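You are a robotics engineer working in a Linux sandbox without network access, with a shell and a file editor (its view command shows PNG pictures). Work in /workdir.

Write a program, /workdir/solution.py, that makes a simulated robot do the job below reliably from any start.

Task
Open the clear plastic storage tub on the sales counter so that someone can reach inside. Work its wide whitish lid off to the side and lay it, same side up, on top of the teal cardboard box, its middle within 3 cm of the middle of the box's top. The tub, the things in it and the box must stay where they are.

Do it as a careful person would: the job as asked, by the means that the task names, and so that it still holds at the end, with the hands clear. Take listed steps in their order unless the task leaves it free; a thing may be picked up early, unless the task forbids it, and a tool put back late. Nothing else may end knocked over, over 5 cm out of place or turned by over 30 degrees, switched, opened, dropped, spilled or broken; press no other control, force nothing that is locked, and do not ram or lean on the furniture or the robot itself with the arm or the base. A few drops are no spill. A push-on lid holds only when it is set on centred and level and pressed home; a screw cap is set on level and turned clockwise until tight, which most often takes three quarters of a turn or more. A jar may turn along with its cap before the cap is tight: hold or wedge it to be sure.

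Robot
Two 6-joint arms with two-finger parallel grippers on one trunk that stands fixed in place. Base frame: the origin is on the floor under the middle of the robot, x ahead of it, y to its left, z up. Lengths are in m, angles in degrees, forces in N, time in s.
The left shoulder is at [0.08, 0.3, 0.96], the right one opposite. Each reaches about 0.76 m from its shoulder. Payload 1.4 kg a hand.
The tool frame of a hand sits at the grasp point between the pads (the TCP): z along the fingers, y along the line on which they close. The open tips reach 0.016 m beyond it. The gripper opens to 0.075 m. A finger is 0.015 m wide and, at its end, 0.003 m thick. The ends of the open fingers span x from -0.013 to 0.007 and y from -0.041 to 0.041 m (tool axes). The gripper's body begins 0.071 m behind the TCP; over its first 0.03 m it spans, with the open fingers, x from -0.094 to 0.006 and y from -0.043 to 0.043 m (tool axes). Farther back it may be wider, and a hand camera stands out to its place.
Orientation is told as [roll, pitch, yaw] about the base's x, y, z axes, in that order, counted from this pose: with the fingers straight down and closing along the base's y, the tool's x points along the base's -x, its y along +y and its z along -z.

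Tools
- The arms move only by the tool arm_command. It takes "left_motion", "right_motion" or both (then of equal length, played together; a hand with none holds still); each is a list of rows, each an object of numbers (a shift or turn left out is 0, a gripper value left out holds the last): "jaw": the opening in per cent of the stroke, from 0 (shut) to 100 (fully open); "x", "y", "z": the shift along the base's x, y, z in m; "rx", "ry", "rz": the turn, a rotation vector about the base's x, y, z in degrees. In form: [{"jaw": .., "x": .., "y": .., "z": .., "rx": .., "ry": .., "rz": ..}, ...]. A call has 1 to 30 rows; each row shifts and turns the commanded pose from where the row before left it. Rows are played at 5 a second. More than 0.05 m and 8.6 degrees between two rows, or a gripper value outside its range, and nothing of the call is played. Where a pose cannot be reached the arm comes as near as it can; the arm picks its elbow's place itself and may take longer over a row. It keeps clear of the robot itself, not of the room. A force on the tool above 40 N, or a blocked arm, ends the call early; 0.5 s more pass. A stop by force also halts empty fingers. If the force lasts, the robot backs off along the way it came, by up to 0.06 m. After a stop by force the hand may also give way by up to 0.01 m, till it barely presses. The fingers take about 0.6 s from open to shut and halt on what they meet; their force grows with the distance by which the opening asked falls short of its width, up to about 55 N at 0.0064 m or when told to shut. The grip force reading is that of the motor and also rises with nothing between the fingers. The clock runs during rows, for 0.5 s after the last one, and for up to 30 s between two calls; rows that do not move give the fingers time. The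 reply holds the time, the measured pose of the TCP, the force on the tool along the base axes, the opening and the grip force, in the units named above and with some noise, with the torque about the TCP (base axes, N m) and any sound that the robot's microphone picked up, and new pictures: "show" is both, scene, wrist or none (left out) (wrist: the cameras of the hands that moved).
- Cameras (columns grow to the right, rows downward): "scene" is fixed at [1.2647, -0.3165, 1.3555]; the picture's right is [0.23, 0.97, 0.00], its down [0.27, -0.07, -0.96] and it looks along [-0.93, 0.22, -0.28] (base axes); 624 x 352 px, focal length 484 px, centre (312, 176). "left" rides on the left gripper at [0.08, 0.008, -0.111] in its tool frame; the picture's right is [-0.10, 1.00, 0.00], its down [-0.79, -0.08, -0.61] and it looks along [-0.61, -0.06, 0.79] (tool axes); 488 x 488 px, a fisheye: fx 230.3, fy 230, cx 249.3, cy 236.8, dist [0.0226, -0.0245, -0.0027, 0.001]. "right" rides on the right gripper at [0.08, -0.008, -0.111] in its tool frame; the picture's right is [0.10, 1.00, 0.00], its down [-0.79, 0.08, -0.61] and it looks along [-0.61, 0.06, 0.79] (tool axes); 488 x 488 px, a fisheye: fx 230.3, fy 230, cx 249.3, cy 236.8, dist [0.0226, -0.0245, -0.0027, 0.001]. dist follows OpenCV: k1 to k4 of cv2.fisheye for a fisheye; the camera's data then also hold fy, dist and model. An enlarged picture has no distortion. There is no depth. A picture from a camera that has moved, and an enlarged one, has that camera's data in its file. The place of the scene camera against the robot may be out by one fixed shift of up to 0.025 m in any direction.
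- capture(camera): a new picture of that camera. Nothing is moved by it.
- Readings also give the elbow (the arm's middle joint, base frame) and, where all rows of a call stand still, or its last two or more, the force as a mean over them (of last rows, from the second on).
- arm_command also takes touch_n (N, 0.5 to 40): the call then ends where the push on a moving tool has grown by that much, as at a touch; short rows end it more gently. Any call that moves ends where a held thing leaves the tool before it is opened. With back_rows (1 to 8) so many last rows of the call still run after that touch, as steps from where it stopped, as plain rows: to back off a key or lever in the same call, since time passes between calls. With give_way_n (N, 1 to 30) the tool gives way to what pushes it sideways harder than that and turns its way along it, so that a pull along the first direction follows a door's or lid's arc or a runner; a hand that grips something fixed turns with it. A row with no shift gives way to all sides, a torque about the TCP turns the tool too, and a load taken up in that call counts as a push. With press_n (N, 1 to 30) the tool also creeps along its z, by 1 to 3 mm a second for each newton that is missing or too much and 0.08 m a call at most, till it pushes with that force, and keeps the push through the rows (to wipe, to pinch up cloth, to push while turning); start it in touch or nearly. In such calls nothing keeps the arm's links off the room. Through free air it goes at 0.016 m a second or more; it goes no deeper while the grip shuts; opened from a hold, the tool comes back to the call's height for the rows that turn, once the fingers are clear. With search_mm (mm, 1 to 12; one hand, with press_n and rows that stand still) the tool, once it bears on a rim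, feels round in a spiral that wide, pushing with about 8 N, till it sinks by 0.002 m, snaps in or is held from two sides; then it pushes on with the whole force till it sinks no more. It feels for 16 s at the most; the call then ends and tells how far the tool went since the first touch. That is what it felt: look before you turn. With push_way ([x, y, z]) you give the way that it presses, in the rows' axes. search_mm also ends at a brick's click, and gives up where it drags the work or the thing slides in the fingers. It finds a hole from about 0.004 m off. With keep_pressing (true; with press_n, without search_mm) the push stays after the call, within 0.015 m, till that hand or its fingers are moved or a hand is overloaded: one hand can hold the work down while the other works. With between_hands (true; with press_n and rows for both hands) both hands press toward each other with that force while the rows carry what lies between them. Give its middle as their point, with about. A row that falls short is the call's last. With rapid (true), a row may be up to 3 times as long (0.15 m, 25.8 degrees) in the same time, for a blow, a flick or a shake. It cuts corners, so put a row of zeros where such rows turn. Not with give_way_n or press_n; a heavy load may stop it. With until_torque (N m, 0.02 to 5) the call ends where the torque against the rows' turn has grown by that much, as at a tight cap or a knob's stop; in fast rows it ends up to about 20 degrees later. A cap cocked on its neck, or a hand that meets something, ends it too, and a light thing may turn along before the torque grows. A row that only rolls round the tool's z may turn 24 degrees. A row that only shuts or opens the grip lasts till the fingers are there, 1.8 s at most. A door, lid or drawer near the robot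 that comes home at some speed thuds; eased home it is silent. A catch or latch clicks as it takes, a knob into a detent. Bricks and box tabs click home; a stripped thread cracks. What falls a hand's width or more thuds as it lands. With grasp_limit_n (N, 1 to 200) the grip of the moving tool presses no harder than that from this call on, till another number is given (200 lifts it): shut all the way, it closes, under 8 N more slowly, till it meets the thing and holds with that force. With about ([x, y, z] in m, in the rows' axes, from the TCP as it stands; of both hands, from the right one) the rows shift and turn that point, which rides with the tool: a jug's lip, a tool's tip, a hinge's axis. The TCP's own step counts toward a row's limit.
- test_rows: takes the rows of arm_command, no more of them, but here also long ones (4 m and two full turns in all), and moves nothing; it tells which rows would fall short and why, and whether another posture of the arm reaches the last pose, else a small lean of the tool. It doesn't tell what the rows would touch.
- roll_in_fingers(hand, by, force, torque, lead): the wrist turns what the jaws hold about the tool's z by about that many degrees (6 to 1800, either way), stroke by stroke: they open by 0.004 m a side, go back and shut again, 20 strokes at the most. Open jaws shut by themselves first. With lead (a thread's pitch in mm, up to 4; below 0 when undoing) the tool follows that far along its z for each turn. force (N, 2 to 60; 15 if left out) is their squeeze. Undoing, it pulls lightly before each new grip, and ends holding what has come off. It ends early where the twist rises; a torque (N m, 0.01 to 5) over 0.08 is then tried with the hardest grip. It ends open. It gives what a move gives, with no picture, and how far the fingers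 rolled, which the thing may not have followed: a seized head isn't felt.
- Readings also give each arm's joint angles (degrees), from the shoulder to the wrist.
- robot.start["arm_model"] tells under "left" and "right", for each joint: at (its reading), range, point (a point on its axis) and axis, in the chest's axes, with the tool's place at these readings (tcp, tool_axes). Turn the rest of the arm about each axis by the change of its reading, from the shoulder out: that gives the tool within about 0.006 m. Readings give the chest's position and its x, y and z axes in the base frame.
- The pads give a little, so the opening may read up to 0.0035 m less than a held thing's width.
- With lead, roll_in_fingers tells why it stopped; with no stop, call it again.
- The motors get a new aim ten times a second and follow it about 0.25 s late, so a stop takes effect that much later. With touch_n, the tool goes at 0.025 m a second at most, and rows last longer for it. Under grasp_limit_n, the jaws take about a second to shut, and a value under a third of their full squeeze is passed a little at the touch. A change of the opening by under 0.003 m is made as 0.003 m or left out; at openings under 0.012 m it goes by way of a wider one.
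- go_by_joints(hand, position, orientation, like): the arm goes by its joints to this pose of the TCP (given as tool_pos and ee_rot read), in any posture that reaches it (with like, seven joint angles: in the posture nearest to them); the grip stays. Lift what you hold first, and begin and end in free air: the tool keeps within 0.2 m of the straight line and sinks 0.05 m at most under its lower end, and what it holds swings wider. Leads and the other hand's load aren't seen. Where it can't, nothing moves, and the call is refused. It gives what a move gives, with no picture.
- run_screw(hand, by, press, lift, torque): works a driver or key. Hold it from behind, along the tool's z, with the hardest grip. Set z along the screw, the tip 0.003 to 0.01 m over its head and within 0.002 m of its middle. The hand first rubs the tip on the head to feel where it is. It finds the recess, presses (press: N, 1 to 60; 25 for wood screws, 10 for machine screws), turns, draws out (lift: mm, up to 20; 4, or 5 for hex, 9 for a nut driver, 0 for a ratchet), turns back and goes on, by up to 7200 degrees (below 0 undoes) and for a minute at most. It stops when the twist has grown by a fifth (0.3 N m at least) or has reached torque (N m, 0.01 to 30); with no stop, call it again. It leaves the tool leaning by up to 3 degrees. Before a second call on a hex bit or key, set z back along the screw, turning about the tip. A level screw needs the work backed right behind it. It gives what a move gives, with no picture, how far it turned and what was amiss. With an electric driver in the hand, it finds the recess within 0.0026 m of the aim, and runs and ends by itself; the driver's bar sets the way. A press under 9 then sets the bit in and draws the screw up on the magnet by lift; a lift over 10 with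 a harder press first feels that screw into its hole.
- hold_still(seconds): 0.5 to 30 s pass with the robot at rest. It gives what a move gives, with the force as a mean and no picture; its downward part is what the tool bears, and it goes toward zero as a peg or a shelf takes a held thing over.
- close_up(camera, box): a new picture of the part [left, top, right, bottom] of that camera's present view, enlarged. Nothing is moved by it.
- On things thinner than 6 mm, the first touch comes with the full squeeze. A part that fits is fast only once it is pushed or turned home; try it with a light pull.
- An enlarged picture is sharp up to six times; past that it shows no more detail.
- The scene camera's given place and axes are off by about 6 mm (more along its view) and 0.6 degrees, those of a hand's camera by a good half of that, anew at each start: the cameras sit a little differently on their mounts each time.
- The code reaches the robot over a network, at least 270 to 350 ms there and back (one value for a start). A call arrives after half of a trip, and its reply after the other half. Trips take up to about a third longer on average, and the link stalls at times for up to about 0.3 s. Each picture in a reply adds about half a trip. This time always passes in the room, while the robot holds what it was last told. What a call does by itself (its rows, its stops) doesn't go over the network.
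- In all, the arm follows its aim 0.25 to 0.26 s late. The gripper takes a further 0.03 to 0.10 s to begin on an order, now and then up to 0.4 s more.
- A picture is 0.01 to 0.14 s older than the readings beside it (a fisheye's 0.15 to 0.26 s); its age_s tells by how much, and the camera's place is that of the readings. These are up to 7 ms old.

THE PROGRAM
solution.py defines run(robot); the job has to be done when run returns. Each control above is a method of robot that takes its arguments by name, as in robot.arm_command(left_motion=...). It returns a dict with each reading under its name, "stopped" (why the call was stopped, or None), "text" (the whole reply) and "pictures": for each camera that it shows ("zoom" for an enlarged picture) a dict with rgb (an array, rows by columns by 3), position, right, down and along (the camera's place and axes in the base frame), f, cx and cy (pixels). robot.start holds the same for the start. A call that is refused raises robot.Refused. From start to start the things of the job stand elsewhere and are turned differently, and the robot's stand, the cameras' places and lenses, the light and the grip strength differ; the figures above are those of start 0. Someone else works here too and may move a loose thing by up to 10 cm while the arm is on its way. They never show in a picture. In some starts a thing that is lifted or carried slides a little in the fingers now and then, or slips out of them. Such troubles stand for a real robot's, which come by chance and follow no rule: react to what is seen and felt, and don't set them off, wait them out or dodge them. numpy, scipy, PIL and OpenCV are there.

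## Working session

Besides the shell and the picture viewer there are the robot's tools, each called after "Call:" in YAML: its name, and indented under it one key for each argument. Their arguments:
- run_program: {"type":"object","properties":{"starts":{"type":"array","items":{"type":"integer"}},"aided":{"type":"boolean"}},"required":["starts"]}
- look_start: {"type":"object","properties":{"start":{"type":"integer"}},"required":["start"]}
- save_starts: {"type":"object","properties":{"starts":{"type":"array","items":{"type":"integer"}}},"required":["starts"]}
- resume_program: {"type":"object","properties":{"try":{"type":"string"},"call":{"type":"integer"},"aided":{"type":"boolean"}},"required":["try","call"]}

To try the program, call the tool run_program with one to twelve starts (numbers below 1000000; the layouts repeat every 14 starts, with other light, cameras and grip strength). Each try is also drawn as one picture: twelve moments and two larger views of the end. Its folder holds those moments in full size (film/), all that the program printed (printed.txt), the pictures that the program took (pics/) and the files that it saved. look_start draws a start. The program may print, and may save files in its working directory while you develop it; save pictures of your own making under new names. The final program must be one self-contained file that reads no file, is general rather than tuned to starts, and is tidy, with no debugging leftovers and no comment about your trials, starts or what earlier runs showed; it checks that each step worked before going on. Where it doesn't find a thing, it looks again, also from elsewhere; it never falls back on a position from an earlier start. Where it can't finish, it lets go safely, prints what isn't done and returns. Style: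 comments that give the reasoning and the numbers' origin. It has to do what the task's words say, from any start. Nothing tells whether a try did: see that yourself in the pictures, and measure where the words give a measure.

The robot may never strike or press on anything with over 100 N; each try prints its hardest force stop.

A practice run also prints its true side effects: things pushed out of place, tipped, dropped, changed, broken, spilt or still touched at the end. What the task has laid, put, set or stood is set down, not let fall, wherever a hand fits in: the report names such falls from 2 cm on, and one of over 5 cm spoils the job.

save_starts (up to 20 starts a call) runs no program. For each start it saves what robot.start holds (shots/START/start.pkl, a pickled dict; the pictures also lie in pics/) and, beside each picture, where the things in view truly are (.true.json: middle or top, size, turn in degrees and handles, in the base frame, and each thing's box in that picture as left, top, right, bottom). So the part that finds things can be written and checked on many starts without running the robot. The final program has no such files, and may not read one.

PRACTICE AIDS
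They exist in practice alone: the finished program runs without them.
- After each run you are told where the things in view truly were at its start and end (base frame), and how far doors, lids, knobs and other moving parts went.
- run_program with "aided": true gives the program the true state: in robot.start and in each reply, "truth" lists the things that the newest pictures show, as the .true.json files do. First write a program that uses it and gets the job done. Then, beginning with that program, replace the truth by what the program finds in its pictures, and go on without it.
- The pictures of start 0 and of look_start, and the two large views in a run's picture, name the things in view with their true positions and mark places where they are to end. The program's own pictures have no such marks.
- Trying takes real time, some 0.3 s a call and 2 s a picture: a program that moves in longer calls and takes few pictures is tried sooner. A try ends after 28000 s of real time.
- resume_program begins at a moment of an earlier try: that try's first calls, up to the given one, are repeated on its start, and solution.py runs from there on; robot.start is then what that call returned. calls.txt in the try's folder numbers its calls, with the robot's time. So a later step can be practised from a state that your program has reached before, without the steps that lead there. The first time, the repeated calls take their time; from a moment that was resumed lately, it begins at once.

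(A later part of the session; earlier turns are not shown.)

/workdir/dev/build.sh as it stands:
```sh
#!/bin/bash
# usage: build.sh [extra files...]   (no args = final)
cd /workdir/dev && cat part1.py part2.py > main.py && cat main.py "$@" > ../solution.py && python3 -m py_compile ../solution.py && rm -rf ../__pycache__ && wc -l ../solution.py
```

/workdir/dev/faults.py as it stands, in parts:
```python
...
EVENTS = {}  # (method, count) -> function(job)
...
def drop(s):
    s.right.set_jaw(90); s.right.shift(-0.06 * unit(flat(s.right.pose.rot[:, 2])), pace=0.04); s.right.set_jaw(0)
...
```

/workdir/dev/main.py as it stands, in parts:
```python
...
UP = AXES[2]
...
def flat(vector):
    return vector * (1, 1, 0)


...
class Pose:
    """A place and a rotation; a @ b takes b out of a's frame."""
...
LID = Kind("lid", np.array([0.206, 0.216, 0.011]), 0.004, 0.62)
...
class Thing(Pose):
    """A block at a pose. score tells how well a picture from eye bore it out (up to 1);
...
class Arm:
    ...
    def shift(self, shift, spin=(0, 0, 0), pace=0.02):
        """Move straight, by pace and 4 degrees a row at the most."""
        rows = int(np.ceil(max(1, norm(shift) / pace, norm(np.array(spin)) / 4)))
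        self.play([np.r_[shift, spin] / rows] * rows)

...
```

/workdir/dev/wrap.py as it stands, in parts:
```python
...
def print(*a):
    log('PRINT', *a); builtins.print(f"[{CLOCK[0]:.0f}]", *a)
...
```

```bash
cd /workdir; sed -n 1,360p dev/part2.py
```

```text
# ---------------------------------------------------------------------- arms

def hand_rot(yaw, dip, roll):
    """Fingers towards yaw and dip below the level. At roll 0 the camera is on top;
    at roll 90 it is on the left and the fingers close up and down."""
    return about_up(yaw) @ turn([0, dip - 90, 0]) @ np.diag([-1.0, 1, -1]) @ about_up(roll)


# Where the hands wait, well over everything on the counter and out of each other's way.
# From its place the left camera has tub and box in the half of its view that the hand leaves free.
WAITING = {"left": Pose((0.38, 0.37, 1.28), hand_rot(-20, 25, 0)),
           "right": Pose((0.30, -0.40, 1.16), hand_rot(-10, 50, 20))}


class Chain:
    """An arm's kinematics, in the frame of its readings."""

    def __init__(self, start, hand):
        model = start["arm_model"][hand]
        chest = Pose(start["chest position"], np.transpose(start["chest axes"]))
        self.real = norm(np.array(model["axis"])) > 0.5  # one of the seven readings is no joint
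        self.at = np.array(model["at"])[self.real]
        self.limits = np.array(model["range"])[self.real] + (3, -3)  # the soft joints overshoot
        self.points = chest.carry(np.array(model["point"])[self.real])
        self.axes = unit(np.array(model["axis"])[self.real] @ chest.rot.T)
        tool_rot = Rotation.from_matrix(np.transpose(model["tool_axes"])).as_matrix()
        self.tool = chest @ Pose(model["tcp"], tool_rot)

    def forward(self, joints):
        """The tool's pose, and a point on each joint's axis and its direction."""
        link, points, axes = Pose((0, 0, 0)), [], []
        turns = turn(self.axes * (joints - self.at)[:, None])
        for point, axis, rot in zip(self.points, self.axes, turns):
            points.append(link.carry(point))
            axes.append(link.rot @ axis)
            link = link @ Pose(point - rot @ point, rot)
        return link @ self.tool, np.array(points), np.array(axes)

    def solve(self, goal):
        """The joint angles for a pose, elbow up and not near stretched; None if there are none.
        Damped least squares, in which a turn counts as its arc at a hand's length of 0.2 m."""
        joints = np.array([heading(goal.pos - self.points[0]), 25, 100, 0, 90, 0])
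        for _ in range(50):
            tool, points, axes = self.forward(joints)
            error = np.r_[goal.pos - tool.pos, 0.2 * np.radians(turn_of(goal.rot @ tool.rot.T))]
            if norm(error) < 0.0005:
                return joints if joints[2] > 30 else None
            slopes = np.vstack([np.cross(axes, tool.pos - points).T, 0.2 * axes.T])
            change = np.linalg.solve(slopes.T @ slopes + 1e-4 * np.eye(6), slopes.T @ error)
            change = np.degrees(change)
            change *= min(1, 25 / np.abs(change).max())
            change = np.clip(joints + change, *self.limits.T) - joints
            if norm(change) < 0.02:  # stuck at a joint's end
                break
            joints = joints + change
        return None


class Arm:
    """An arm, moved in the scene camera's frame."""

    def __init__(self, robot, hand):
        self.robot, self.hand = robot, hand
        self.chain = Chain(robot.start, hand)
        # From readings to the scene camera's frame. Over the counter these change by
        # only some 4 mm and 1.5 degrees, so one look near the lid will do.
        self.offset, self.twist = np.zeros(3), AXES
        # How far the hand has stayed behind its orders. The joints give about 0.17 N/mm,
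        # so this tells a touch far better than the force, which friction swamps.
        self.lag = np.zeros(3)
        self.take_in(robot.start)

    def take_in(self, reply):
        rot = Rotation.from_euler("xyz", reply[self.hand + "_ee_rot"], degrees=True).as_matrix()
        self.read = Pose(reply[self.hand + "_tool_pos"], rot @ np.diag([-1.0, 1, -1]))
        self.joints = np.array(reply[self.hand + "_joint angles"])[self.chain.real]
        self.opening = reply[self.hand + "_finger_gap"]

    @property
    def pose(self):
        return Pose(self.read.pos + self.offset, self.twist @ self.read.rot)

    def as_read(self, pose):
        return Pose(pose.pos - self.offset, self.twist.T @ pose.rot)

    def correct(self, error):
        """Learn that the hand is truly at error @ pose."""
        true = error @ self.pose
        self.offset, self.twist = true.pos - self.read.pos, true.rot @ self.read.rot.T

    def reaches(self, *poses):
        return all(self.chain.solve(self.as_read(pose)) is not None for pose in poses)

    def view(self):
        picture = ask(self.robot, "capture", camera=self.hand)["pictures"][self.hand]
        return View(picture, self.pose @ self.read.inverse())

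    def play(self, steps, **jaw):
        """Play rows of shift and turn, of which a call takes 30."""
        for first in range(0, len(steps), 30):
            part, before = np.array(steps[first:first + 30]), self.read.pos
            rows = [dict(zip(("x", "y", "z", "rx", "ry", "rz"), step), **jaw)
                    for step in part.tolist()]
            reply = ask(self.robot, "arm_command", **{self.hand + "_motion": rows})
            self.take_in(reply)
            self.lag += part[:, :3].sum(0) - (self.read.pos - before)
            if reply["stopped"]:
                raise Trouble(f"the {self.hand} arm was stopped ({reply['stopped']})")

    def set_jaw(self, per_cent):
        self.play(np.zeros((1, 6)), jaw=per_cent)

    def shift(self, shift, spin=(0, 0, 0), pace=0.02):
        """Move straight, by pace and 4 degrees a row at the most."""
        rows = int(np.ceil(max(1, norm(shift) / pace, norm(np.array(spin)) / 4)))
        self.play([np.r_[shift, spin] / rows] * rows)

    def line(self, goal, pace=0.02):
        self.shift(goal.pos - self.pose.pos, turn_of(goal.rot @ self.pose.rot.T), pace)

    def settle(self, goal, within=0.004, pace=0.02):
        """Go straight to a pose, then make up for what sag and friction have left."""
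        for _ in range(4):
            self.line(goal, pace)
            miss = norm(goal.pos - self.pose.pos)
            if miss < within and norm(turn_of(goal.rot @ self.pose.rot.T)) < 1.5:
                return
        if miss > within + 0.012:  # more than the joints' own slack: something is in the way
            raise Trouble(f"the {self.hand} hand does not get to its place")

    def swing(self, read_goal, **jaw):
        """A long move, straight in the joints' angles, so that no row is out of reach."""
        goal = self.chain.solve(read_goal)
        if goal is None:
            raise Trouble(f"a place is out of the {self.hand} arm's reach")
        for count in range(2, 90):
            way = [self.chain.forward(q)[0] for q in np.linspace(self.joints, goal, count)]
            steps = np.array([np.r_[b.pos - a.pos, turn_of(b.rot @ a.rot.T)]
                              for a, b in zip(way, way[1:])])
            # A row may shift by 0.05 m and turn by 8.6 degrees.
            if norm(steps[:, :3]).max() < 0.04 and norm(steps[:, 3:]).max() < 8:
                break
        self.play(steps, **jaw)

    def stand_by(self):
        if norm(WAITING[self.hand].pos - self.read.pos) > 0.04:
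            self.swing(WAITING[self.hand])

    def hover(self, goal, jaw):
        """Go to a pose high over the counter; from low down, by way of the waiting place."""
        if self.read.pos[2] < WAITING["right"].pos[2] - 0.07:
            self.stand_by()
        self.swing(self.as_read(goal), jaw=jaw)


# ------------------------------------------------------------------ planning

def border(corners):
    """Points 12 mm apart round a polygon."""
    corners = np.array(corners, float)
    return np.vstack([np.linspace(a, b, int(norm(b - a) / 0.012) + 1, endpoint=False)
                      for a, b in zip(corners, np.roll(corners, -1, 0))])


# The level hand seen from above, in tool axes: a finger, which widens to one side,
# and the body with camera and wrist. Both reach below the tops of tub and box.
TIP = 0.016  # the fingertips lie this far beyond the tool's point
FINGER = border([(-0.013, 0, TIP), (0.007, 0, TIP), (0, 0, -0.071), (-0.075, 0, -0.071)])
BODY = border([(-0.094, 0, -0.071), (0.006, 0, -0.071), (0.105, 0, -0.085),
               (0.105, 0, -0.21), (0, 0, -0.28), (-0.094, 0, -0.28)])
HAND = np.vstack([FINGER, BODY])
FINGERS = Kind("fingers", np.array([0.06, 0.05, 0.12]))  # a block round them, as they hide the lid
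FINGERS_ON_TOOL = Pose((-0.015, 0, -0.04))
LID_RIM = border(np.array([(1, 1, 0), (1, -1, 0), (-1, -1, 0), (-1, 1, 0)]) * LID.size / 2)

GRIP_DEPTH = 0.036  # this much of the pads bears the lid's weight with only a slight droop
OVERHANG = 0.058  # leaves the lower tip 2 cm off the tub, and the lid's middle 4 cm inside the rim
CARRY_HEIGHT = 0.065  # the hand's body, 43 mm deep, then passes 2 cm over tub and box
LEAST_GAP = 0.008  # how well the place of an aligned hand is known
EASY_YAW = 25  # the right wrist has most room when the fingers point about this way


def tightness(gap, wanted):
    """The cost of a gap that is less than wanted: 1 for 1 cm."""
    return (max(0, wanted - gap) / 0.01) ** 2


def backed_off(hand, lid):
    """The hand drawn straight back until it is 3 cm clear of the lid."""
    for way in np.arange(0.05, 0.15, 0.005):
        back = hand.moved(-way * unit(flat(hand.rot[:, 2])))
        if lid.gap(back.carry(HAND)) > 0.03:
            break
    return back


def workable(arm, hand, lid):
    return arm.reaches(hand, hand.moved(CARRY_HEIGHT * UP), backed_off(hand, lid))


def choose_set_down(arm, grip, box, tub, yaw_now):
    """Cost and pose of the lid on the box, for a hand at grip in the lid's frame.
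    The lid may be turned at will, and shifted by 8 mm of the 30 allowed, to gain room."""
    options = []
    for yaw in range(-45, 96, 5):
        rot = about_up(yaw - heading(grip.rot[:, 2]))
        for way in (np.zeros(3), box.pos - tub.pos, rot @ grip.pos):
            lid = Thing(LID, Pose(box.pos + LID_LIFT * UP + 0.008 * unit(flat(way)), rot))
            hand = (lid @ grip).carry(HAND)
            cost = (2 * tightness(box.gap(hand), 0.025) + tightness(tub.gap(hand), 0.03)
                    + tightness(tub.gap(lid.carry(LID_RIM)), 0.02) + 0.3 * way.any()
                    + ((yaw - yaw_now) / 60) ** 2 + ((yaw - EASY_YAW) / 60) ** 2)
            if min(box.gap(hand), tub.gap(hand)) > LEAST_GAP:
                options.append((cost, lid))
    options.sort(key=lambda option: option[0])
    return next((option for option in options if workable(arm, option[1] @ grip, option[1])), None)


def choose_grasp(arm, lid, box, tub):
    """The hand's pose on the lid that leaves most room, here and at the box; None if none fits.
    It may take any side, anywhere along it, at a slant, within the right wrist's range."""
    level = Pose(lid.pos, about_up(lid.yaw))
    options = []
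    for side, share, slant in product(range(4), np.linspace(-1, 1, 9), range(-30, 41, 10)):
        deep, wide = np.roll(LID.size[:2], side) / 2 - GRIP_DEPTH
        tip = about_up(lid.yaw + 90 * side) @ (-deep, share * wide, 0)
        yaw = wrap(lid.yaw + 90 * side + slant)
        if not -35 < yaw < 90:
            continue
        rot = hand_rot(yaw, 0, 90)
        hand = Pose(lid.pos + tip - TIP * rot[:, 2], rot)
        lever = abs(tip @ rot[:, 0])  # weight to one side of the narrow fingers twists them
        gaps = tub.gap(hand.carry(HAND)), box.gap(hand.carry(HAND)), lid.gap(hand.carry(BODY))
        if lever < 0.075 and min(gaps) > LEAST_GAP:
            cost = sum(map(tightness, gaps, (0.018, 0.035, 0.02)))
            options.append((cost + (lever / 0.06) ** 2 + ((yaw - EASY_YAW) / 40) ** 2, hand, yaw))
    best, least = None, np.inf
    for cost, hand, yaw in sorted(options, key=lambda option: option[0])[:30]:
        if cost < least and workable(arm, hand, lid):
            set_down = choose_set_down(arm, level.inverse() @ hand, box, tub, yaw)
            if set_down and cost + set_down[0] < least:
                best, least = hand, cost + set_down[0]
    return best


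# At dips of 38 to 44 degrees the fingertips have little hold on a flat top, however hard they
# press. The press flattens the hand by 4 degrees, so these dips keep well to either side.
STEEP_DIPS = [58, 56, 54, 52]
SHALLOW_DIPS = [35]


def tips_at(arm, spot, yaw, dips):
    """The hand with its fingertips at a spot, at the first of the dips that the arm can take."""
    for dip in dips:
        rot = hand_rot(yaw, dip, 90)
        if arm.reaches(hand := Pose(spot - TIP * rot[:, 2], rot)):
            return hand
    raise Trouble(f"the lid is out of the {arm.hand} arm's reach")


def choose_slide(arm, lid, box, tub):
    """Where the lid is to be slid: square to the tub, so that two rims bear it all the way,
    and if that will do towards the robot, where the right hand comes from."""
    towards_robot = unit(flat(arm.chain.points[0] - tub.pos)) - AXES[0]
    for way in sorted((about_up(tub.yaw + 90 * side)[:, 0] for side in range(4)),
                      key=lambda way: -way @ towards_robot):
        slid = Thing(LID, Pose(flat(tub.pos) + OVERHANG * way + lid.pos[2] * UP, about_up(lid.yaw)))
        if box.gap(slid.carry(LID_RIM)) > 0.005 and choose_grasp(arm, slid, box, tub):
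            return slid.pos
    raise Trouble("there is no side from which the right hand could take the lid")


# ------------------------------------------------------------------- the job

# At the first look: anywhere in the arms' reach, standing on the counter, any way round.
# The scene camera's place may be 3 cm out, and its axes 0.6 degrees.
FIRST_GUESS = Pose((0.55, 0, COUNTER + BOX.size[2] / 2))
ANYWHERE = Spread(0.085, 0.19, 0.015, 0.6, 60)
RESTING = Spread(0.012, 0.012, 0.0025, 0.6, 4)  # seen before, so its height is known
MOVED = Spread(0.045, 0.045, 0.0025, 0.6, 15)  # someone may shift it by 10 cm
HELD = Spread(0.008, 0.008, 0.008, 3, 3)  # known from the arm's readings
SLID = Spread(0.02, 0.02, 0.012, 5, 10)  # it has slid in the fingers
BY_HAND = Spread(0.02, 0.02, 0.02, 4, 4)  # seen by a hand whose readings are out
FROM_AFAR = Spread(0.02, 0.02, 0.012, 1.2, 4)  # seen across the counter by an aligned hand
SHIFTED = 0.015  # two looks at a thing that stands still differ by less

# Whence the hands look at the lid: this far back and up from it, with this dip.
LEFT_VIEWS = [(0.06, 0.12, 50), (0.10, 0.14, 50), (0.16, 0.16, 50), (0.12, 0.13, 32)]
RIGHT_VIEWS = [(0.04, 0.16, 10), (0, 0.17, 20), (0.05, 0.14, 0), (0.10, 0.12, 0)]

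PRESS = 0.022  # lag for about 4 N, twice the lid's weight: the pads then take it along
ALLOWED = 0.03  # from the task
GOOD_ENOUGH = 0.02  # leaves 1 cm for the error of seeing; any farther off, the lid is laid again
ROUNDS = 10  # three are needed when nothing goes wrong


def surest(things):
    return things[0] if things[0].score > things[0].kind.sure else None


class Job:
    def __init__(self, robot):
        self.robot = robot
        self.left, self.right = Arm(robot, "left"), Arm(robot, "right")
        self.lid = self.box = self.tub = None
        self.closed_contrast = None  # of the lid against the tub, at the first look
        self.box_height = None  # known exactly once the lid has lain on the box
        self.grip = None  # while the lid is held: the right hand in the lid's frame
        self.skids = 0  # how often the fingertips have skidded over the lid
        self.scene = View(robot.start["pictures"]["scene"])

    # -- looking

    def new_scene(self):
        self.scene = View(ask(self.robot, "capture", camera="scene")["pictures"]["scene"])
        return self.scene

    def others(self, kind, view):
        """What may hide a thing of this kind."""
        things = [thing for thing in (self.lid, self.box) if thing and thing.kind is not kind]
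        if self.tub and kind is BOX:
            things.append(self.tub)
        if view.fisheye is None:
            for arm in (self.left, self.right):
                things.append(Thing(FINGERS, arm.pose @ FINGERS_ON_TOOL))
        return things

    def candidates(self, view, expected, spread):
        others = self.others(expected.kind, view)
        things = locate(view, expected, spread, others)
        if spread.y >= ANYWHERE.y and expected.kind is LID:
            # A white cloth on the counter can look just like it, but has no tub under it.
            things.sort(key=lambda lid: -lid.score - 0.5 * standing_out(
                view, TUB, tub_under(lid).pos[None], lid.rot, [lid, *others])[0])
        if expected.kind is BOX and self.box_height:
            things = [box.at_height(self.box_height) for box in things]
        return things

    def look_closely(self, expected, spread):
        """The thing in an enlarged picture of where it is expected, or None."""
        pixels = self.scene.project(expected.corners())
        low = np.maximum(pixels.min(0) - 30, 0)  # 30 pixels are about 5 cm
        high = np.minimum(pixels.max(0) + 30, self.scene.size)
        if (high - low).min() < 40:  # it is out of the picture
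            return None
        reply = ask(self.robot, "close_up", camera="scene", box=[int(v) for v in (*low, *high)])
        view = View(reply["pictures"]["zoom"], whole=self.scene)
        return surest(self.candidates(view, expected, spread))

    def still_there(self, thing):
        """The thing seen anew if it is where it was, else None."""
        seen = self.look_closely(thing, RESTING)
        return seen if seen and norm(seen.pos - thing.pos) < SHIFTED else None

    def look_widely(self, expected, spread):
        """The thing from the whole scene picture, then enlarged, or None."""
        rough = self.candidates(self.new_scene(), expected, spread)[0]
        if rough.score < rough.kind.sure - 0.15:  # the coarse picture earns a lower score
```

```bash
cd /workdir; sed -n 360,700p dev/part2.py
```

```text
        if rough.score < rough.kind.sure - 0.15:  # the coarse picture earns a lower score
            return None
        # The yaw stays free: only the enlarged picture tells the lid's length from its width.
        return self.look_closely(rough, spread._replace(x=0.014, y=0.014, z=min(spread.z, 0.014)))

    def plainly_elsewhere(self, thing):
        """Where a thing has been moved to, or None. If it is merely hidden by the lid,
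        some wrong place may fit passably, so only a plain sight counts."""
        seen = self.look_widely(thing, MOVED)
        return seen if seen and seen.score > thing.kind.sure + 0.15 else None

    def look_from_above(self, expected, spread):
        """The thing as the left camera sees it from its waiting place, or None."""
        self.left.stand_by()
        view, doubt = self.left.view(), BY_HAND
        known = self.box if expected.kind is LID else self.lid
        if known and self.align(self.left, known, view, known.kind.sure) > known.kind.sure:
            view, doubt = self.left.view(), FROM_AFAR
        return surest(self.candidates(view, expected, Spread(*np.maximum(spread, doubt))))

    def search(self, expected, spread):
        for look in (self.look_widely, self.look_from_above):
            thing = look(expected, spread)
            if thing and not self.is_look_alike(thing):
                return thing
        raise Trouble(f"the {expected.kind.name} is not to be seen")

    def is_look_alike(self, thing):
        """Whether a seeming lid is the open tub, or has neither tub nor box under it. The margin
        is for a lid that was slid by 6 cm on a tub that has since been moved by 10."""
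        if thing.kind is not LID or self.box is None:
            return False
        if norm(flat(thing.pos - self.tub.pos)) < 0.045:
            # The open tub's rim has a lid's outline, but its inside is at most 1.2 times as bright
            # as its wall. Glare on the wall does the same to a true lid, but did so from the first.
            return top_contrast(self.new_scene(), thing) < min(1.27, 0.8 * self.closed_contrast)
        return min(self.tub.gap(thing.pos), self.box.gap(thing.pos)) > 0.07

    def look_at_lid(self):
        was, seen = self.lid, self.still_there(self.lid)
        self.lid = seen if seen and not self.is_look_alike(seen) else self.search(was, MOVED)
        # A lid that has moved on the tub since it was seen, with no hand of ours at it,
        # has been moved with the tub, unless the tub's rim still shows in its old place.
        if was.score and self.tub.gap(was.pos) < 0 and norm(self.lid.pos - was.pos) > SHIFTED:
            if not self.still_there(rim_of(self.tub)):
                self.tub = Thing(TUB, self.lid @ was.inverse() @ self.tub)

    def look_at_box(self):
        seen = self.still_there(self.box)
        if self.off_middle() > 0.06:  # the lid then leaves a side of it in plain view
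            self.box = seen or self.search(self.box, MOVED)
        elif not seen:
            self.box = self.plainly_elsewhere(self.box) or self.box

    def look_at_open_tub(self):
        """It is taken to be where it was, unless its rim shows elsewhere and not there."""
        rim = rim_of(self.tub)
        if not self.still_there(rim) and (elsewhere := self.plainly_elsewhere(rim)):
            self.tub = tub_under(elsewhere)

    def look_around(self):
        if self.box is None:  # the lid first: it is uppermost, and it may hide much of the box
            self.lid = self.search(Thing(LID, FIRST_GUESS.moved(LID_LIFT * UP)), ANYWHERE)
            self.tub = tub_under(self.lid)
            self.closed_contrast = top_contrast(self.scene, self.lid)
            self.box = self.search(Thing(BOX, FIRST_GUESS), ANYWHERE)
            return
        self.look_at_lid()
        self.look_at_box()
        if not self.lid_on_tub():
            self.look_at_open_tub()
        if self.box.gap(self.lid.pos) < 0:
            # One lies on the other, which takes the errors of both distances out of their offset.
            self.box_height = self.lid.pos[2] - LID_LIFT
            self.box = self.box.at_height(self.box_height)

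    def confirm_lid(self):
        if not self.still_there(self.lid):
            raise Trouble("the lid is no longer where it was")

    def confirm_box(self):
        was = self.box
        self.look_at_box()
        if norm(self.box.pos - was.pos) > SHIFTED:
            raise Trouble("the box is no longer where it was")

    def align(self, arm, thing, view, to_beat):
        """Correct an arm by where its camera sees a known thing, if the fit beats a score."""
        seen = locate(view, thing, BY_HAND, self.others(thing.kind, view))[0]
        if seen.score > to_beat:
            arm.correct(thing @ seen.inverse())
        return max(seen.score, to_beat)

    def align_near(self, arm, spot, yaw, views, jaw):
        """Look at the lid from one place after the other until the fit leaves no doubt:
        glare on the tub's wall can pass for more lid, but not from everywhere."""
        places = [Pose(spot + about_up(yaw) @ (-back, 0, height), hand_rot(yaw, dip, 90))
                  for back, height, dip in views]
        best = LID.sure
        for place in filter(arm.reaches, places):
            arm.hover(place, jaw)
            view = arm.view()
            self.confirm_lid()
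            best = self.align(arm, self.lid, view, best)
            if best > 0.83:  # more than three sides of the four
                break
        if best == LID.sure:
            raise Trouble(f"the {arm.hand} camera does not see the lid")

    def off_middle(self):
        return norm(flat(self.lid.pos - self.box.pos))

    def lid_on_tub(self):
        return self.tub.gap(self.lid.pos) < 0

    # -- sliding the lid

    def slide_lid(self):
        arm, goal = self.left, choose_slide(self.right, self.lid, self.box, self.tub)
        if norm(goal - self.lid.pos) < 0.005:
            raise Trouble("sliding the lid brings nothing")
        way = unit(goal - self.lid.pos)
        yaw = heading(self.lid.pos - arm.chain.points[0])
        self.align_near(arm, self.lid.pos, yaw, LEFT_VIEWS, jaw=0)

        # A little off the middle on the leading side: there the rims always bear the push.
        spot = self.lid.pos + 0.008 * way + LID.size[2] / 2 * UP
        change_dip = self.skids % 2  # after a skid, the other part of the fingertips is tried
        touch = tips_at(arm, spot, yaw, SHALLOW_DIPS if change_dip else STEEP_DIPS + SHALLOW_DIPS)
        dips = range(round(touch.tilt) - 90, 25, -2)  # higher up, the wrist cannot bend down as far
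        arm.settle(tips_at(arm, spot + 0.045 * UP, yaw, dips), within=0.006)
        self.confirm_lid()
        arm.line(tips_at(arm, spot + 0.015 * UP, yaw, dips), pace=0.01)
        arm.line(touch.moved(0.008 * UP), pace=0.01)
        arm.lag[:] = 0
        try:
            self.press_down(touch, ahead=about_up(yaw)[:, 0])
            self.draw_lid(goal, way)
        finally:
            # Taking back just the lag lets the fingers come off without pushing the lid on.
            arm.shift(0.01 * UP - arm.lag, pace=0.01)
            arm.shift(0.05 * UP)

    def press_down(self, touch, ahead):
        """Order the hand down until it lags by as much as makes the wanted push."""
        arm = self.left
        press = PRESS + 0.004 * min(self.skids, 4)  # 0.7 N more after each skid
        while -arm.lag[2] < press - 0.003:
            if arm.pose.pos[2] < touch.pos[2] - 0.025:
                raise Trouble("the left fingers find no lid")
            # Under load the arm straightens and its tip would creep ahead; the slant undoes that.
            depth = min(0.012, press + arm.lag[2])
            arm.shift(-depth * (UP + 0.375 * ahead), pace=0.005)

    def draw_lid(self, goal, way):
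        """The soft arm falls short of each pull, so look and pull again."""
        arm = self.left
        for _ in range(4):
            rest = flat(goal - self.lid.pos)
            if rest @ way < 0.005:
                return
            tip = arm.pose.carry(TIP * AXES[2])
            if self.tub.gap(tip + rest) > -0.018:  # pressing beyond the rim would tip the lid
                return
            was, self.lid = self.lid, Thing(LID, self.lid.moved(rest / 2))  # until it is seen
            arm.shift(rest, pace=0.006)
            drawn = flat(arm.pose.carry(TIP * AXES[2]) - tip)
            seen = self.look_closely(self.lid, RESTING)
            if seen is None:
                raise Trouble("the lid is not to be seen under the hand")
            self.lid = seen
            if (drawn - (seen.pos - was.pos)) @ way > SHIFTED:
                self.skids += 1
                raise Trouble("the lid does not follow the fingertips")

    # -- moving the lid

    def take_lid(self, hand):
        arm = self.right
        # 70 % are 52 mm, which leaves 2 cm of play over and under the lid.
        self.align_near(arm, hand.pos, heading(hand.rot[:, 2]), RIGHT_VIEWS, jaw=70)
        self.look_at_box()
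        hand = choose_grasp(arm, self.lid, self.box, self.tub)
        if hand is None:
            raise Trouble("the right hand has no room to take the lid")

        before = backed_off(hand, self.lid)
        arm.line(before.moved(CARRY_HEIGHT * UP))
        self.confirm_box()
        arm.settle(before)
        self.confirm_lid()
        arm.settle(hand, pace=0.012)
        self.grip = self.lid.inverse() @ arm.pose
        arm.set_jaw(30)  # in two steps, so that the first finger to arrive does not flick the lid
        arm.set_jaw(0)
        self.check_hold()

    def check_hold(self):
        """The opening reads up to 3.5 mm under the lid's thickness, and near 0 without it."""
        if not 0.005 < self.right.opening < LID.size[2] + 0.006:
            raise Trouble("the lid is not between the fingers")

    def held_lid(self):
        return Thing(LID, self.right.pose @ self.grip.inverse())

    def look_at_held_lid(self):
        """The lid droops in the fingers and may slide in them: see anew how it is held."""
        self.check_hold()
        expected = self.held_lid()
        if seen := self.look_closely(expected, HELD):
            # With a corner hidden in the fingers, its distance may be seen 2 cm out. The arm's
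            # readings keep that to some millimetres, so one look may change it by 5 at the most.
            ray = unit(seen.pos - seen.eye)
            farther = (seen.pos - expected.pos) @ ray
            seen = Thing(LID, seen.moved((np.clip(farther, -0.005, 0.005) - farther) * ray))
        self.lid = seen or self.look_closely(expected, SLID) or expected
        self.grip = self.lid.inverse() @ self.right.pose

    def lift_lid(self, rest_height):
        arm = self.right
        rise = rest_height + CARRY_HEIGHT - self.held_lid().pos[2]
        arm.settle(arm.pose.moved(rise * UP), within=0.01, pace=0.01)
        self.look_at_held_lid()

    def lower_lid(self, place, depth):
        """Bring the lid down on a place, or up to depth lower, until something takes its weight."""
        arm = self.right
        arm.line((place @ self.grip).moved(0.012 * UP), pace=0.01)
        held_up = 0
        for _ in np.arange(0.012, -depth, -0.006):
            arm.lag[:] = 0
            arm.shift(-0.006 * UP, pace=0.003)
            held_up = max(0, held_up - arm.lag[2] - 0.001)  # 1 mm a step is only friction
            if held_up > 0.005:  # about 1 N, half of the lid's weight
                return
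        raise Trouble("nothing takes the lid's weight")

    def set_lid_on_box(self):
        """Come down in stages, each aimed anew from a look at lid and box."""
        arm = self.right
        for height in (CARRY_HEIGHT, 0.035):
            yaw = heading(arm.pose.rot[:, 2])
            choice = choose_set_down(arm, self.grip, self.box, self.tub, yaw)
            if choice is None:
                raise Trouble("the box is out of the right arm's reach")
            place = choice[1]
            arm.settle((place @ self.grip).moved(height * UP), within=0.005)
            self.look_at_held_lid()
            self.confirm_box()
        self.lower_lid(place, depth=0.04)
        self.look_at_held_lid()
        self.confirm_box()
        # Seen 18 mm too high, it rests on something else; errors of seeing are smaller than that.
        if self.off_middle() > GOOD_ENOUGH or self.lid.pos[2] > place.pos[2] + 0.018:
            raise Trouble("the lid has not come down on the box's middle")

    def put_lid_back(self, place):
        """If what it lay on has gone meanwhile, it is taken on down to the counter."""
        self.lift_lid(place.pos[2])
        self.right.settle((place @ self.grip).moved(CARRY_HEIGHT * UP), within=0.006)
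        self.look_at_held_lid()
        self.lower_lid(place, depth=TUB.size[2])

    def let_go(self):
        """Open the right hand, and take it back and up without touching the lid."""
        arm = self.right
        hand = arm.pose
        if self.grip:
            # Set down or lost, the lid is next looked for level, at the height of the tops.
            lid, self.grip = self.held_lid(), None
            resting = flat(lid.pos) + (self.box.pos[2] + LID_LIFT) * UP
            self.lid = Thing(LID, Pose(resting, about_up(lid.yaw)))
            arm.set_jaw(22)  # only 5 mm over the lid's thickness at first, so it settles softly
            hand = hand.moved(0.006 * UP)  # takes back the push with which it was set down
        if hand.pos[2] < self.lid.pos[2] + 0.05:  # any higher, the hand is clear already
            arm.set_jaw(95)
            arm.line(hand)
            if self.lid.gap(hand.carry(HAND)) < 0.02:
                arm.line(backed_off(hand, self.lid), pace=0.012)
            arm.shift((self.lid.pos[2] + 0.11 - arm.pose.pos[2]) * UP)

    def move_lid(self, hand):
        """Take the lid to the box; if it cannot be set down there, put it back."""
        origin = self.lid
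        try:
            self.take_lid(hand)
            for _ in range(4):
                try:
                    self.lift_lid(origin.pos[2])
                    self.look_at_box()
                    self.look_at_open_tub()
                    self.set_lid_on_box()
                    return
                except Trouble as trouble:
                    self.check_hold()
                    print(f"Trying again, as {trouble}.")
            self.put_lid_back(origin)
        finally:
            self.let_go()

    def advance(self):
        """Take the step that is due, and clear the scene for the next look."""
        slid_by = norm(flat(self.lid.pos - self.tub.pos))
        far_enough = not self.lid_on_tub() or slid_by > OVERHANG - 0.01
        hand = far_enough and choose_grasp(self.right, self.lid, self.box, self.tub)
        if not hand and not self.lid_on_tub():
            raise Trouble("the right hand cannot take the lid where it lies")
        try:
            if hand:
                self.move_lid(hand)
            else:
                self.slide_lid()
        finally:
            (self.right if hand else self.left).stand_by()


def run(robot):
    job = Job(robot)
    for rounds_left in reversed(range(ROUNDS)):
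        try:
            job.look_around()
            off_middle = job.off_middle()
            if off_middle < (GOOD_ENOUGH if rounds_left else ALLOWED):
                print(f"Done: the lid lies on the box, {off_middle * 1000:.0f} mm from its middle.")
                return
            if rounds_left:
                job.advance()
        except Trouble as trouble:
            print(f"Looking again, as {trouble}.")
    print("Not done: the lid does not lie on the middle of the box. The hands hold nothing.")
```

```bash
cd /workdir; cat dev/sc6.py; echo -----; cat dev/sc4.py; echo -----; cat dev/faults.py; echo ----; cat dev/wrap.py
```

```text
BIAS = [0.0]
_fit = fit
def fit(view, guess, expected, spread, others):
    if expected.kind is not BOX or view.fisheye is not None or not BIAS[0]: return _fit(view, guess, expected, spread, others)
    off = unit(guess.pos + 0.055 * UP - view.eye) * BIAS[0]
    t = _fit(view, guess, Thing(BOX, expected.moved(-off)), spread, others)
    return Thing(BOX, t.moved(off), t.score, t.eye)
def scenario(n):
    if n in (3, 2): print('O only the lid moved'); EVENTS['look_around', 2] = closed_belief
    if n in (6, 9): print('Q lid lost'); EVENTS['set_lid_on_box', 1] = throw_away
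    if n == 1: print('E tub moved just before the touch'); fake('lid', (-0.07, 0.04), -10, ('confirm_lid', 2))
-----
def believe(shift, yaw, lid=True, tub=True):
    def ev(s):
        c = Pose(s.tub.pos); e = Pose(c.pos + (*shift, 0), about_up(yaw)) @ c.inverse()
        if lid: s.lid = Thing(LID, e @ s.lid, 0.95, s.lid.eye)
        if tub: s.tub = Thing(TUB, e @ s.tub)
    return ev
def closed_belief(s): s.lid = Thing(LID, Pose(flat(s.tub.pos) + s.lid.pos[2] * UP, s.lid.rot), 0.95, s.lid.eye)
def throw_away(s):
    s.right.shift(np.array([-0.2, 0, 0.0])); drop(s)
def scenario(n):
    if n == 0: print('D tub moved on the way'); fake('lid', (0.04, 0.09), 15, ('confirm_lid', 1))
    if n == 1: print('E tub moved just before the touch'); fake('lid', (-0.07, 0.04), -10, ('confirm_lid', 2))
    if n == 2: print('N tub moved with the slid lid'); EVENTS['advance', 2] = believe((0.05, 0.06), 10)
    if n == 3: print('O only the lid moved'); EVENTS['look_around', 2] = closed_belief
    if n == 5: print('P open tub moved'); EVENTS['lift_lid', 1] = believe((0.03, 0.08), -10, lid=False)
    if n == 6: print('Q lid lost'); EVENTS['set_lid_on_box', 1] = throw_away
    if n == 7: print('N2 tub moved along the slide'); EVENTS['advance', 2] = believe((0.0, 0.04), 0)
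    if n == 8: print('G dropped on the tub'); EVENTS['look_at_held_lid', 1] = drop
    if n == 9: print('O only the lid moved'); EVENTS['look_around', 2] = closed_belief
    if n == 10: print('C box 3.5 cm off after release'); fake('box', (0.0, -0.035), 0, ('look_around', 3))
    if n == 11: print('P2 open tub moved'); EVENTS['lift_lid', 1] = believe((-0.06, 0.0), 0, lid=False)
def scenario(n):
    if n in (3, 6, 13, 12): print('O only the lid moved'); EVENTS['look_around', 2] = closed_belief
    if n in (11, 5): print('P2 open tub moved'); EVENTS['lift_lid', 1] = believe((-0.06, 0.0), 0, lid=False)
-----


# ======================= fault injection (development only, needs aided) =======================
BOXES = [(0.584,-0.079),(0.571,-0.126),(0.626,-0.285),(0.556,-0.137),(0.597,-0.272),(0.603,-0.039),(0.609,-0.239),(0.517,-0.097),(0.567,-0.215),(0.537,-0.113),(0.569,-0.18),(0.445,-0.103),(0.587,-0.07),(0.608,-0.109)]
FAKE = {}   # kind name -> dict(shift, yaw, until=(method name, count), real)
EVENTS = {}  # (method, count) -> function(job)
COUNT = {}
BLIND = set()
_cands = Job.candidates
def candidates(s, view, expected, spread):
    k = expected.kind.name
    if k in BLIND and view.fisheye is None:
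        return [Thing(expected.kind, expected, 0.1, view.eye)]
    f = FAKE.get(k)
    if not f: return _cands(s, view, expected, spread)
    if 'real' not in f:
        out = _cands(s, view, expected, spread)
        if spread.y >= ANYWHERE.y: return out
        f['real'] = out[0]
        f['fake'] = Thing(expected.kind, Pose(out[0].pos + (*f['shift'], 0), about_up(f['yaw']) @ out[0].rot), 0.95, view.eye)
        log('   FAKE', k, f['fake'].pos)
    if view.fisheye is not None:
        seen = _cands(s, view, f['real'], spread)[0]
        return [Thing(expected.kind, seen @ f['real'].inverse() @ f['fake'], seen.score, view.eye)]
    return [f['fake']]
Job.candidates = candidates
def hook(name):
    orig = getattr(Job, name)
    def wrapped(s, *a, **k):
        COUNT[name] = COUNT.get(name, 0) + 1
        ev = EVENTS.get((name, COUNT[name])) or EVENTS.get((name, '*'))
        if ev:
            print('FAULT at', name, COUNT[name]); ev(s)
        return orig(s, *a, **k)
    setattr(Job, name, wrapped)
for n in ('confirm_box', 'confirm_lid', 'look_around', 'look_at_held_lid', 'lower_lid', 'set_lid_on_box', 'lift_lid', 'let_go', 'look_at_box', 'check_hold', 'press_down', 'take_lid', 'advance', 'draw_lid'): hook(n)
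def fake(kind, shift, yaw, until):
    FAKE[kind] = dict(shift=shift, yaw=yaw); EVENTS[until] = lambda s: FAKE.pop(kind, None)
def loosen(per_cent, rows=1):
    def ev(s):
        z = dict(x=0, y=0, z=0)
        r = s.robot.arm_command(right_motion=[dict(z, jaw=per_cent)] * rows + [dict(z, jaw=0)] * 4); s.right.take_in(r)
    return ev
def drop(s):
    s.right.set_jaw(90); s.right.shift(-0.06 * unit(flat(s.right.pose.rot[:, 2])), pace=0.04); s.right.set_jaw(0)
def fail(s): raise Trouble('injected')
_run2 = _run
def _run(robot):
    c = TRUTH['quiz game box']['centre']
    layout = int(np.argmin([np.hypot(c[0] - x, c[1] - y) for x, y in BOXES]))
    scenario(layout)
    _run2(robot)
----


# ======================= development wrapper =======================
import builtins, pickle, time, traceback, sys
np.set_printoptions(precision=4, suppress=True, linewidth=220)
LOG = []
TRUTH = {}
CLOCK = [0.0]
NAMES = {'lid': ('storage tub lid', 90), 'box': ('quiz game box', 0), 'tub': ('clear storage tub', 90), 'rim': ('clear storage tub', 90)}
def log(*a): LOG.append(f"[{CLOCK[0]:6.1f}] " + ' '.join(map(str, a)))
def print(*a):
    log('PRINT', *a); builtins.print(f"[{CLOCK[0]:.0f}]", *a)
def tr_text():
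    return ' | '.join(f"{k} {TRUTH[n]['centre']} {TRUTH[n]['yaw']} {TRUTH[n].get('tilt')}" for k, (n, _) in NAMES.items() if n in TRUTH and k != 'rim')
def caller():
    f = sys._getframe(2); names = []
    while f and len(names) < 9:
        n = f.f_code.co_name
        if n not in ('<lambda>', 'wrapped', 'call', '<genexpr>', '<listcomp>'): names.append(n)
        if n in ('run',): break
        f = f.f_back
    return '<'.join(n for n in names if n not in ('play', 'run', 'advance', 'ask'))
class Spy:
    def __init__(s, robot):
        s._r = robot; s.start = robot.start; s.Refused = robot.Refused
        for t in robot.start.get('truth', []): TRUTH[t['name']] = t
        s.pics = []
    def __getattr__(s, name):
        def call(**k):
            who = caller()
            r = getattr(s._r, name)(**k)
            for t in r.get('truth', []): TRUTH[t['name']] = t
            CLOCK[0] = r.get('time_s', CLOCK[0])
            if name == 'arm_command':
                h = 'left' if 'left_motion' in k else 'right'; rows = k[h + '_motion']
                d = np.sum([[q.get(a, 0) for a in ('x', 'y', 'z')] for q in rows], 0)
                extra = [x for x in r['text'].split('\n') if not x.startswith(('left_', 'right_', 'chest', 'time_s')) and 'allow a turn' not in x]
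                log(f"{h[0]} {who} n{len(rows)} d{np.round(d*1000)} jaw {rows[-1].get('jaw')} ->", r[h + '_tool_pos'], r[h + '_ee_rot'], 'F', r[h + '_contact_force'], 'gap', r[h + '_finger_gap'], ('!! ' + str(extra)) if extra else '')
            else:
                log(name, k, who, tr_text())
                s.pics.append((len(LOG), who, r['pictures'], dict(TRUTH)))
            return r
        return call
_locate = locate
def locate(view, expected, spread, others=()):
    t0 = time.process_time()
    out = _locate(view, expected, spread, others)
    b = out[0]; n, dy = NAMES[b.kind.name]
    err = ''
    if n in TRUTH: err = f"err {np.round((b.pos-TRUTH[n]['centre'])*1000,1)} {(b.yaw-TRUTH[n]['yaw']-dy+90)%180-90:.1f}"
    log(f"   locate {b.kind.name} {'fish' if view.fisheye is not None else view.size} score {b.score:.2f} pos {b.pos} yaw {b.yaw:.1f} tilt {b.tilt:.1f} from-exp {np.round((b.pos-expected.pos)*1000,1)} {err} ({time.process_time()-t0:.1f}s)")
    return out
_correct = Arm.correct
def correct(s, e):
    _correct(s, e); log('   correct', s.hand, np.round(s.offset * 1000, 1), np.round(turn_of(s.twist), 1))
Arm.correct = correct
def watch(name):
    orig = getattr(Job, name)
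    def wrapped(s):
        was = s.tub; orig(s)
        if norm(was.pos - s.tub.pos) > 1e-4: print('tub CHANGED', was.pos, s.tub.pos, round(s.tub.yaw, 1))
    setattr(Job, name, wrapped)
watch('look_at_lid'); watch('look_at_open_tub')
_top_contrast = top_contrast
def top_contrast(view, lid):
    h = _top_contrast(view, lid)
    log('   top_contrast', h)
    if h < 1.3: print('LOW CONTRAST', round(h, 2), lid.pos, round(lid.score, 2))
    return h
_run = run
def run(robot):
    spy = Spy(robot)
    try:
        _run(spy)
    except Exception:
        print('CRASH', traceback.format_exc()[-900:])
    finally:
        open('log.txt', 'w').write('\n'.join(LOG) + '\n')
        pickle.dump(spy.pics, open('data.pkl', 'wb'))
```

```bash
cd /workdir/dev && cat > sc6.py <<'EOF'
def closed_belief(s): s.lid = Thing(LID, Pose(flat(s.tub.pos) + s.lid.pos[2] * UP, s.lid.rot), 0.95, s.lid.eye)
def throw_away(s):
    s.right.shift(np.array([-0.2, 0, 0.0])); drop(s)
def scenario(n):
    if n in (3, 2): print('O only the lid moved'); EVENTS['look_around', 2] = closed_belief
    if n in (6, 9): print('Q lid lost'); EVENTS['set_lid_on_box', 1] = throw_away
EOF
./build.sh wrap.py faults.py sc6.py
```

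```text
1261 ../solution.py
```

Call:
run_program:
  starts: [3,7002,6,9]
  aided: true

```text
start 3: the program ran to its end; ended at 123 s after 68 calls; force stops 0; side effects: none; picture: runs/045_start3/film.png
truly, at the start (base frame, m): storage tub lid middle [0.55, 0.15, 1.035], turned -90.0 degrees; quiz game box middle [0.556, -0.137, 0.975], turned 93.0 degrees; calculator middle [0.49, 0.41, 0.93], turned -85.0 degrees; till void key middle [0.366, 0.581, 1.096], slid to -0.0 (shut 0.0, open 0.002); clear storage tub middle [0.55, 0.15, 0.975], turned -90.0 degrees; bandana middle [0.481, -0.691, 0.92], its own corners [[0.336, -0.544, 0.921], [0.333, -0.825, 0.921], [0.617, -0.833, 0.921], [0.62, -0.551, 0.921]], 100% lying open; till cash drawer middle [0.345, 0.7, 0.956], slid to 0.0 (shut 0.0, open 0.3)
truly, at the end (base frame, m): storage tub lid middle [0.554, -0.139, 1.035], turned -70.0 degrees; quiz game box middle [0.556, -0.137, 0.975], turned 93.0 degrees; calculator middle [0.49, 0.41, 0.93], turned -85.0 degrees; wooden block middle [0.533, 0.188, 0.979], turned -92.0 degrees; wooden block middle [0.531, 0.157, 0.979], turned -92.0 degrees; desk sign middle [0.592, 0.167, 0.988], turned -95.0 degrees; bandana middle [0.481, -0.691, 0.92], its own corners [[0.336, -0.544, 0.921], [0.333, -0.825, 0.921], [0.617, -0.833, 0.921], [0.62, -0.551, 0.921]], 100% lying open; card stack middle [0.55, 0.17, 0.945], turned -90.0 degrees; clear storage tub middle [0.55, 0.15, 0.975], turned -90.0 degrees
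truly, parts that move: till void key slides from 0 (shut) to 2 (open) mm: -0 at the start, -0 to -0 on the way, -0 at the end; till cash drawer slides from 0 (shut) to 300 (open) mm: 0 at the start, 0 to 0 on the way, 0 at the end
[0] O only the lid moved
[46] FAULT at look_around 2
[120] Done: the lid lies on the box, 4 mm from its middle.

start 7002: the program ran to its end; ended at 203 s after 106 calls; force stops 0; side effects: clear tub lid on the floor; picture: runs/045_start7002/film.png
truly, at the start (base frame, m): storage tub lid middle [0.6, 0.15, 1.035], turned -90.0 degrees; quiz game box middle [0.626, -0.285, 0.975], turned 99.0 degrees; calculator middle [0.527, 0.41, 0.93], turned -85.0 degrees; till void key middle [0.416, 0.581, 1.096], slid to -0.0 (shut 0.0, open 0.002); clear storage tub middle [0.6, 0.15, 0.975], turned -90.0 degrees; bandana middle [0.531, -0.691, 0.92], its own corners [[0.386, -0.544, 0.921], [0.383, -0.825, 0.921], [0.667, -0.833, 0.921], [0.67, -0.551, 0.921]], 100% lying open; till cash drawer middle [0.395, 0.7, 0.956], slid to 0.0 (shut 0.0, open 0.3)
truly, at the end (base frame, m): storage tub lid middle [0.195, 0.391, 0.005], turned -32.0 degrees; quiz game box middle [0.626, -0.285, 0.975], turned 99.0 degrees; calculator middle [0.527, 0.41, 0.93], turned -85.0 degrees; bandana middle [0.531, -0.691, 0.92], its own corners [[0.386, -0.544, 0.921], [0.383, -0.825, 0.921], [0.667, -0.833, 0.921], [0.67, -0.551, 0.921]], 100% lying open; wooden block middle [0.583, 0.188, 0.979], turned -92.0 degrees; wooden block middle [0.581, 0.157, 0.979], turned -92.0 degrees; desk sign middle [0.642, 0.167, 0.988], turned -95.0 degrees
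truly, parts that move: till void key slides from 0 (shut) to 2 (open) mm: -0 at the start, -0 to -0 on the way, -0 at the end; till cash drawer slides from 0 (shut) to 300 (open) mm: 0 at the start, 0 to 0 on the way, 0 at the end
[0] O only the lid moved
[0] LOW CONTRAST 1.0 [0.6096 0.1555 1.029 ] 0.93
[48] FAULT at look_around 2
[48] tub CHANGED [0.6096 0.1555 0.9685] [0.5488 0.161  0.9691] -0.1
[100] Looking again, as the lid is not to be seen under the hand.
[100] Looking again, as the lid is not to be seen.
[100] Looking again, as the lid is not to be seen.
[100] Looking again, as the lid is not to be seen.
[100] Looking again, as the lid is not to be seen.
[151] Looking again, as the lid is no longer where it was.
[174] Looking again, as the lid is no longer where it was.
[196] Looking again, as the lid is no longer where it was.
[196] tub CHANGED [0.5488 0.161  0.9691] [0.5496 0.2018 0.9587] 0.8
[196] Not done: the lid does not lie on the middle of the box. The hands hold nothing.

start 6: the program ran to its end; ended at 148 s after 82 calls; force stops 0; side effects: clear tub lid on the floor; picture: runs/045_start6/film.png
truly, at the start (base frame, m): storage tub lid middle [0.55, 0.25, 1.035], turned -90.0 degrees; quiz game box middle [0.609, -0.239, 0.975], turned 34.0 degrees; calculator middle [0.45, 0.439, 0.93], turned -85.0 degrees; clear storage tub middle [0.55, 0.25, 0.975], turned -90.0 degrees; bandana middle [0.481, -0.591, 0.92], its own corners [[0.336, -0.444, 0.921], [0.333, -0.725, 0.921], [0.617, -0.733, 0.921], [0.62, -0.451, 0.921]], 100% lying open
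truly, at the end (base frame, m): quiz game box middle [0.609, -0.239, 0.975], turned 34.0 degrees; wooden block middle [0.533, 0.288, 0.979], turned -92.0 degrees; wooden block middle [0.531, 0.257, 0.979], turned -92.0 degrees; bandana middle [0.481, -0.591, 0.92], its own corners [[0.336, -0.444, 0.921], [0.333, -0.725, 0.921], [0.617, -0.733, 0.921], [0.62, -0.451, 0.921]], 100% lying open; calculator middle [0.45, 0.439, 0.93], turned -85.0 degrees; desk sign middle [0.592, 0.267, 0.988], turned -95.0 degrees; clear storage tub middle [0.55, 0.25, 0.975], turned -90.0 degrees; card stack middle [0.55, 0.27, 0.945], turned -90.0 degrees; note block middle [0.55, 0.185, 0.949], turned -90.0 degrees
[0] Q lid lost
[76] FAULT at set_lid_on_box 1
[99] Looking again, as the lid is not between the fingers.
[99] Looking again, as the lid is not to be seen.
[99] Looking again, as the lid is not to be seen.
[99] Looking again, as the lid is not to be seen.
[99] Looking again, as the lid is not to be seen.
[99] Looking again, as the lid is not to be seen.
[99] Looking again, as the lid is not to be seen.
[99] Looking again, as the lid is not to be seen.
[99] Looking again, as the lid is not to be seen.
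[99] Not done: the lid does not lie on the middle of the box. The hands hold nothing.

start 9: the program ran to its end; ended at 212 s after 119 calls; force stops 0; side effects: clear tub lid on the floor; clear tub lid was dropped, not set down; storage tub lid was let fall 100 cm into its place; picture: runs/045_start9/film.png
truly, at the start (base frame, m): storage tub lid middle [0.55, 0.15, 1.035], turned -90.0 degrees; quiz game box middle [0.537, -0.113, 0.975], turned 43.0 degrees; calculator middle [0.45, 0.366, 0.93], turned -85.0 degrees; clear storage tub middle [0.55, 0.15, 0.975], turned -90.0 degrees; bandana middle [0.481, -0.691, 0.92], its own corners [[0.336, -0.544, 0.921], [0.333, -0.825, 0.921], [0.617, -0.833, 0.921], [0.62, -0.551, 0.921]], 100% lying open; till cash drawer middle [0.345, 0.7, 0.956], slid to 0.0 (shut 0.0, open 0.3)
truly, at the end (base frame, m): quiz game box middle [0.537, -0.113, 0.975], turned 43.0 degrees; calculator middle [0.45, 0.366, 0.93], turned -85.0 degrees; wooden block middle [0.533, 0.188, 0.979], turned -92.0 degrees; wooden block middle [0.531, 0.157, 0.979], turned -92.0 degrees; desk sign middle [0.592, 0.167, 0.988], turned -95.0 degrees; bandana middle [0.481, -0.691, 0.92], its own corners [[0.336, -0.544, 0.921], [0.333, -0.825, 0.921], [0.617, -0.833, 0.921], [0.62, -0.551, 0.921]], 100% lying open; card stack middle [0.55, 0.17, 0.945], turned -90.0 degrees; clear storage tub middle [0.55, 0.15, 0.975], turned -90.0 degrees
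truly, parts that move: till cash drawer slides from 0 (shut) to 300 (open) mm: 0 at the start, 0 to 0 on the way, 0 at the end
[0] Q lid lost
[75] FAULT at set_lid_on_box 1
[97] Looking again, as the lid is not between the fingers.
[114] Looking again, as the lid is no longer where it was.
[131] Looking again, as the lid is no longer where it was.
[148] Looking again, as the lid is no longer where it was.
[164] Looking again, as the lid is no longer where it was.
[181] Looking again, as the lid is no longer where it was.
[181] Looking again, as the lid is not to be seen.
[203] Looking again, as the lid is no longer where it was.
[203] Not done: the lid does not lie on the middle of the box. The hands hold nothing.
```

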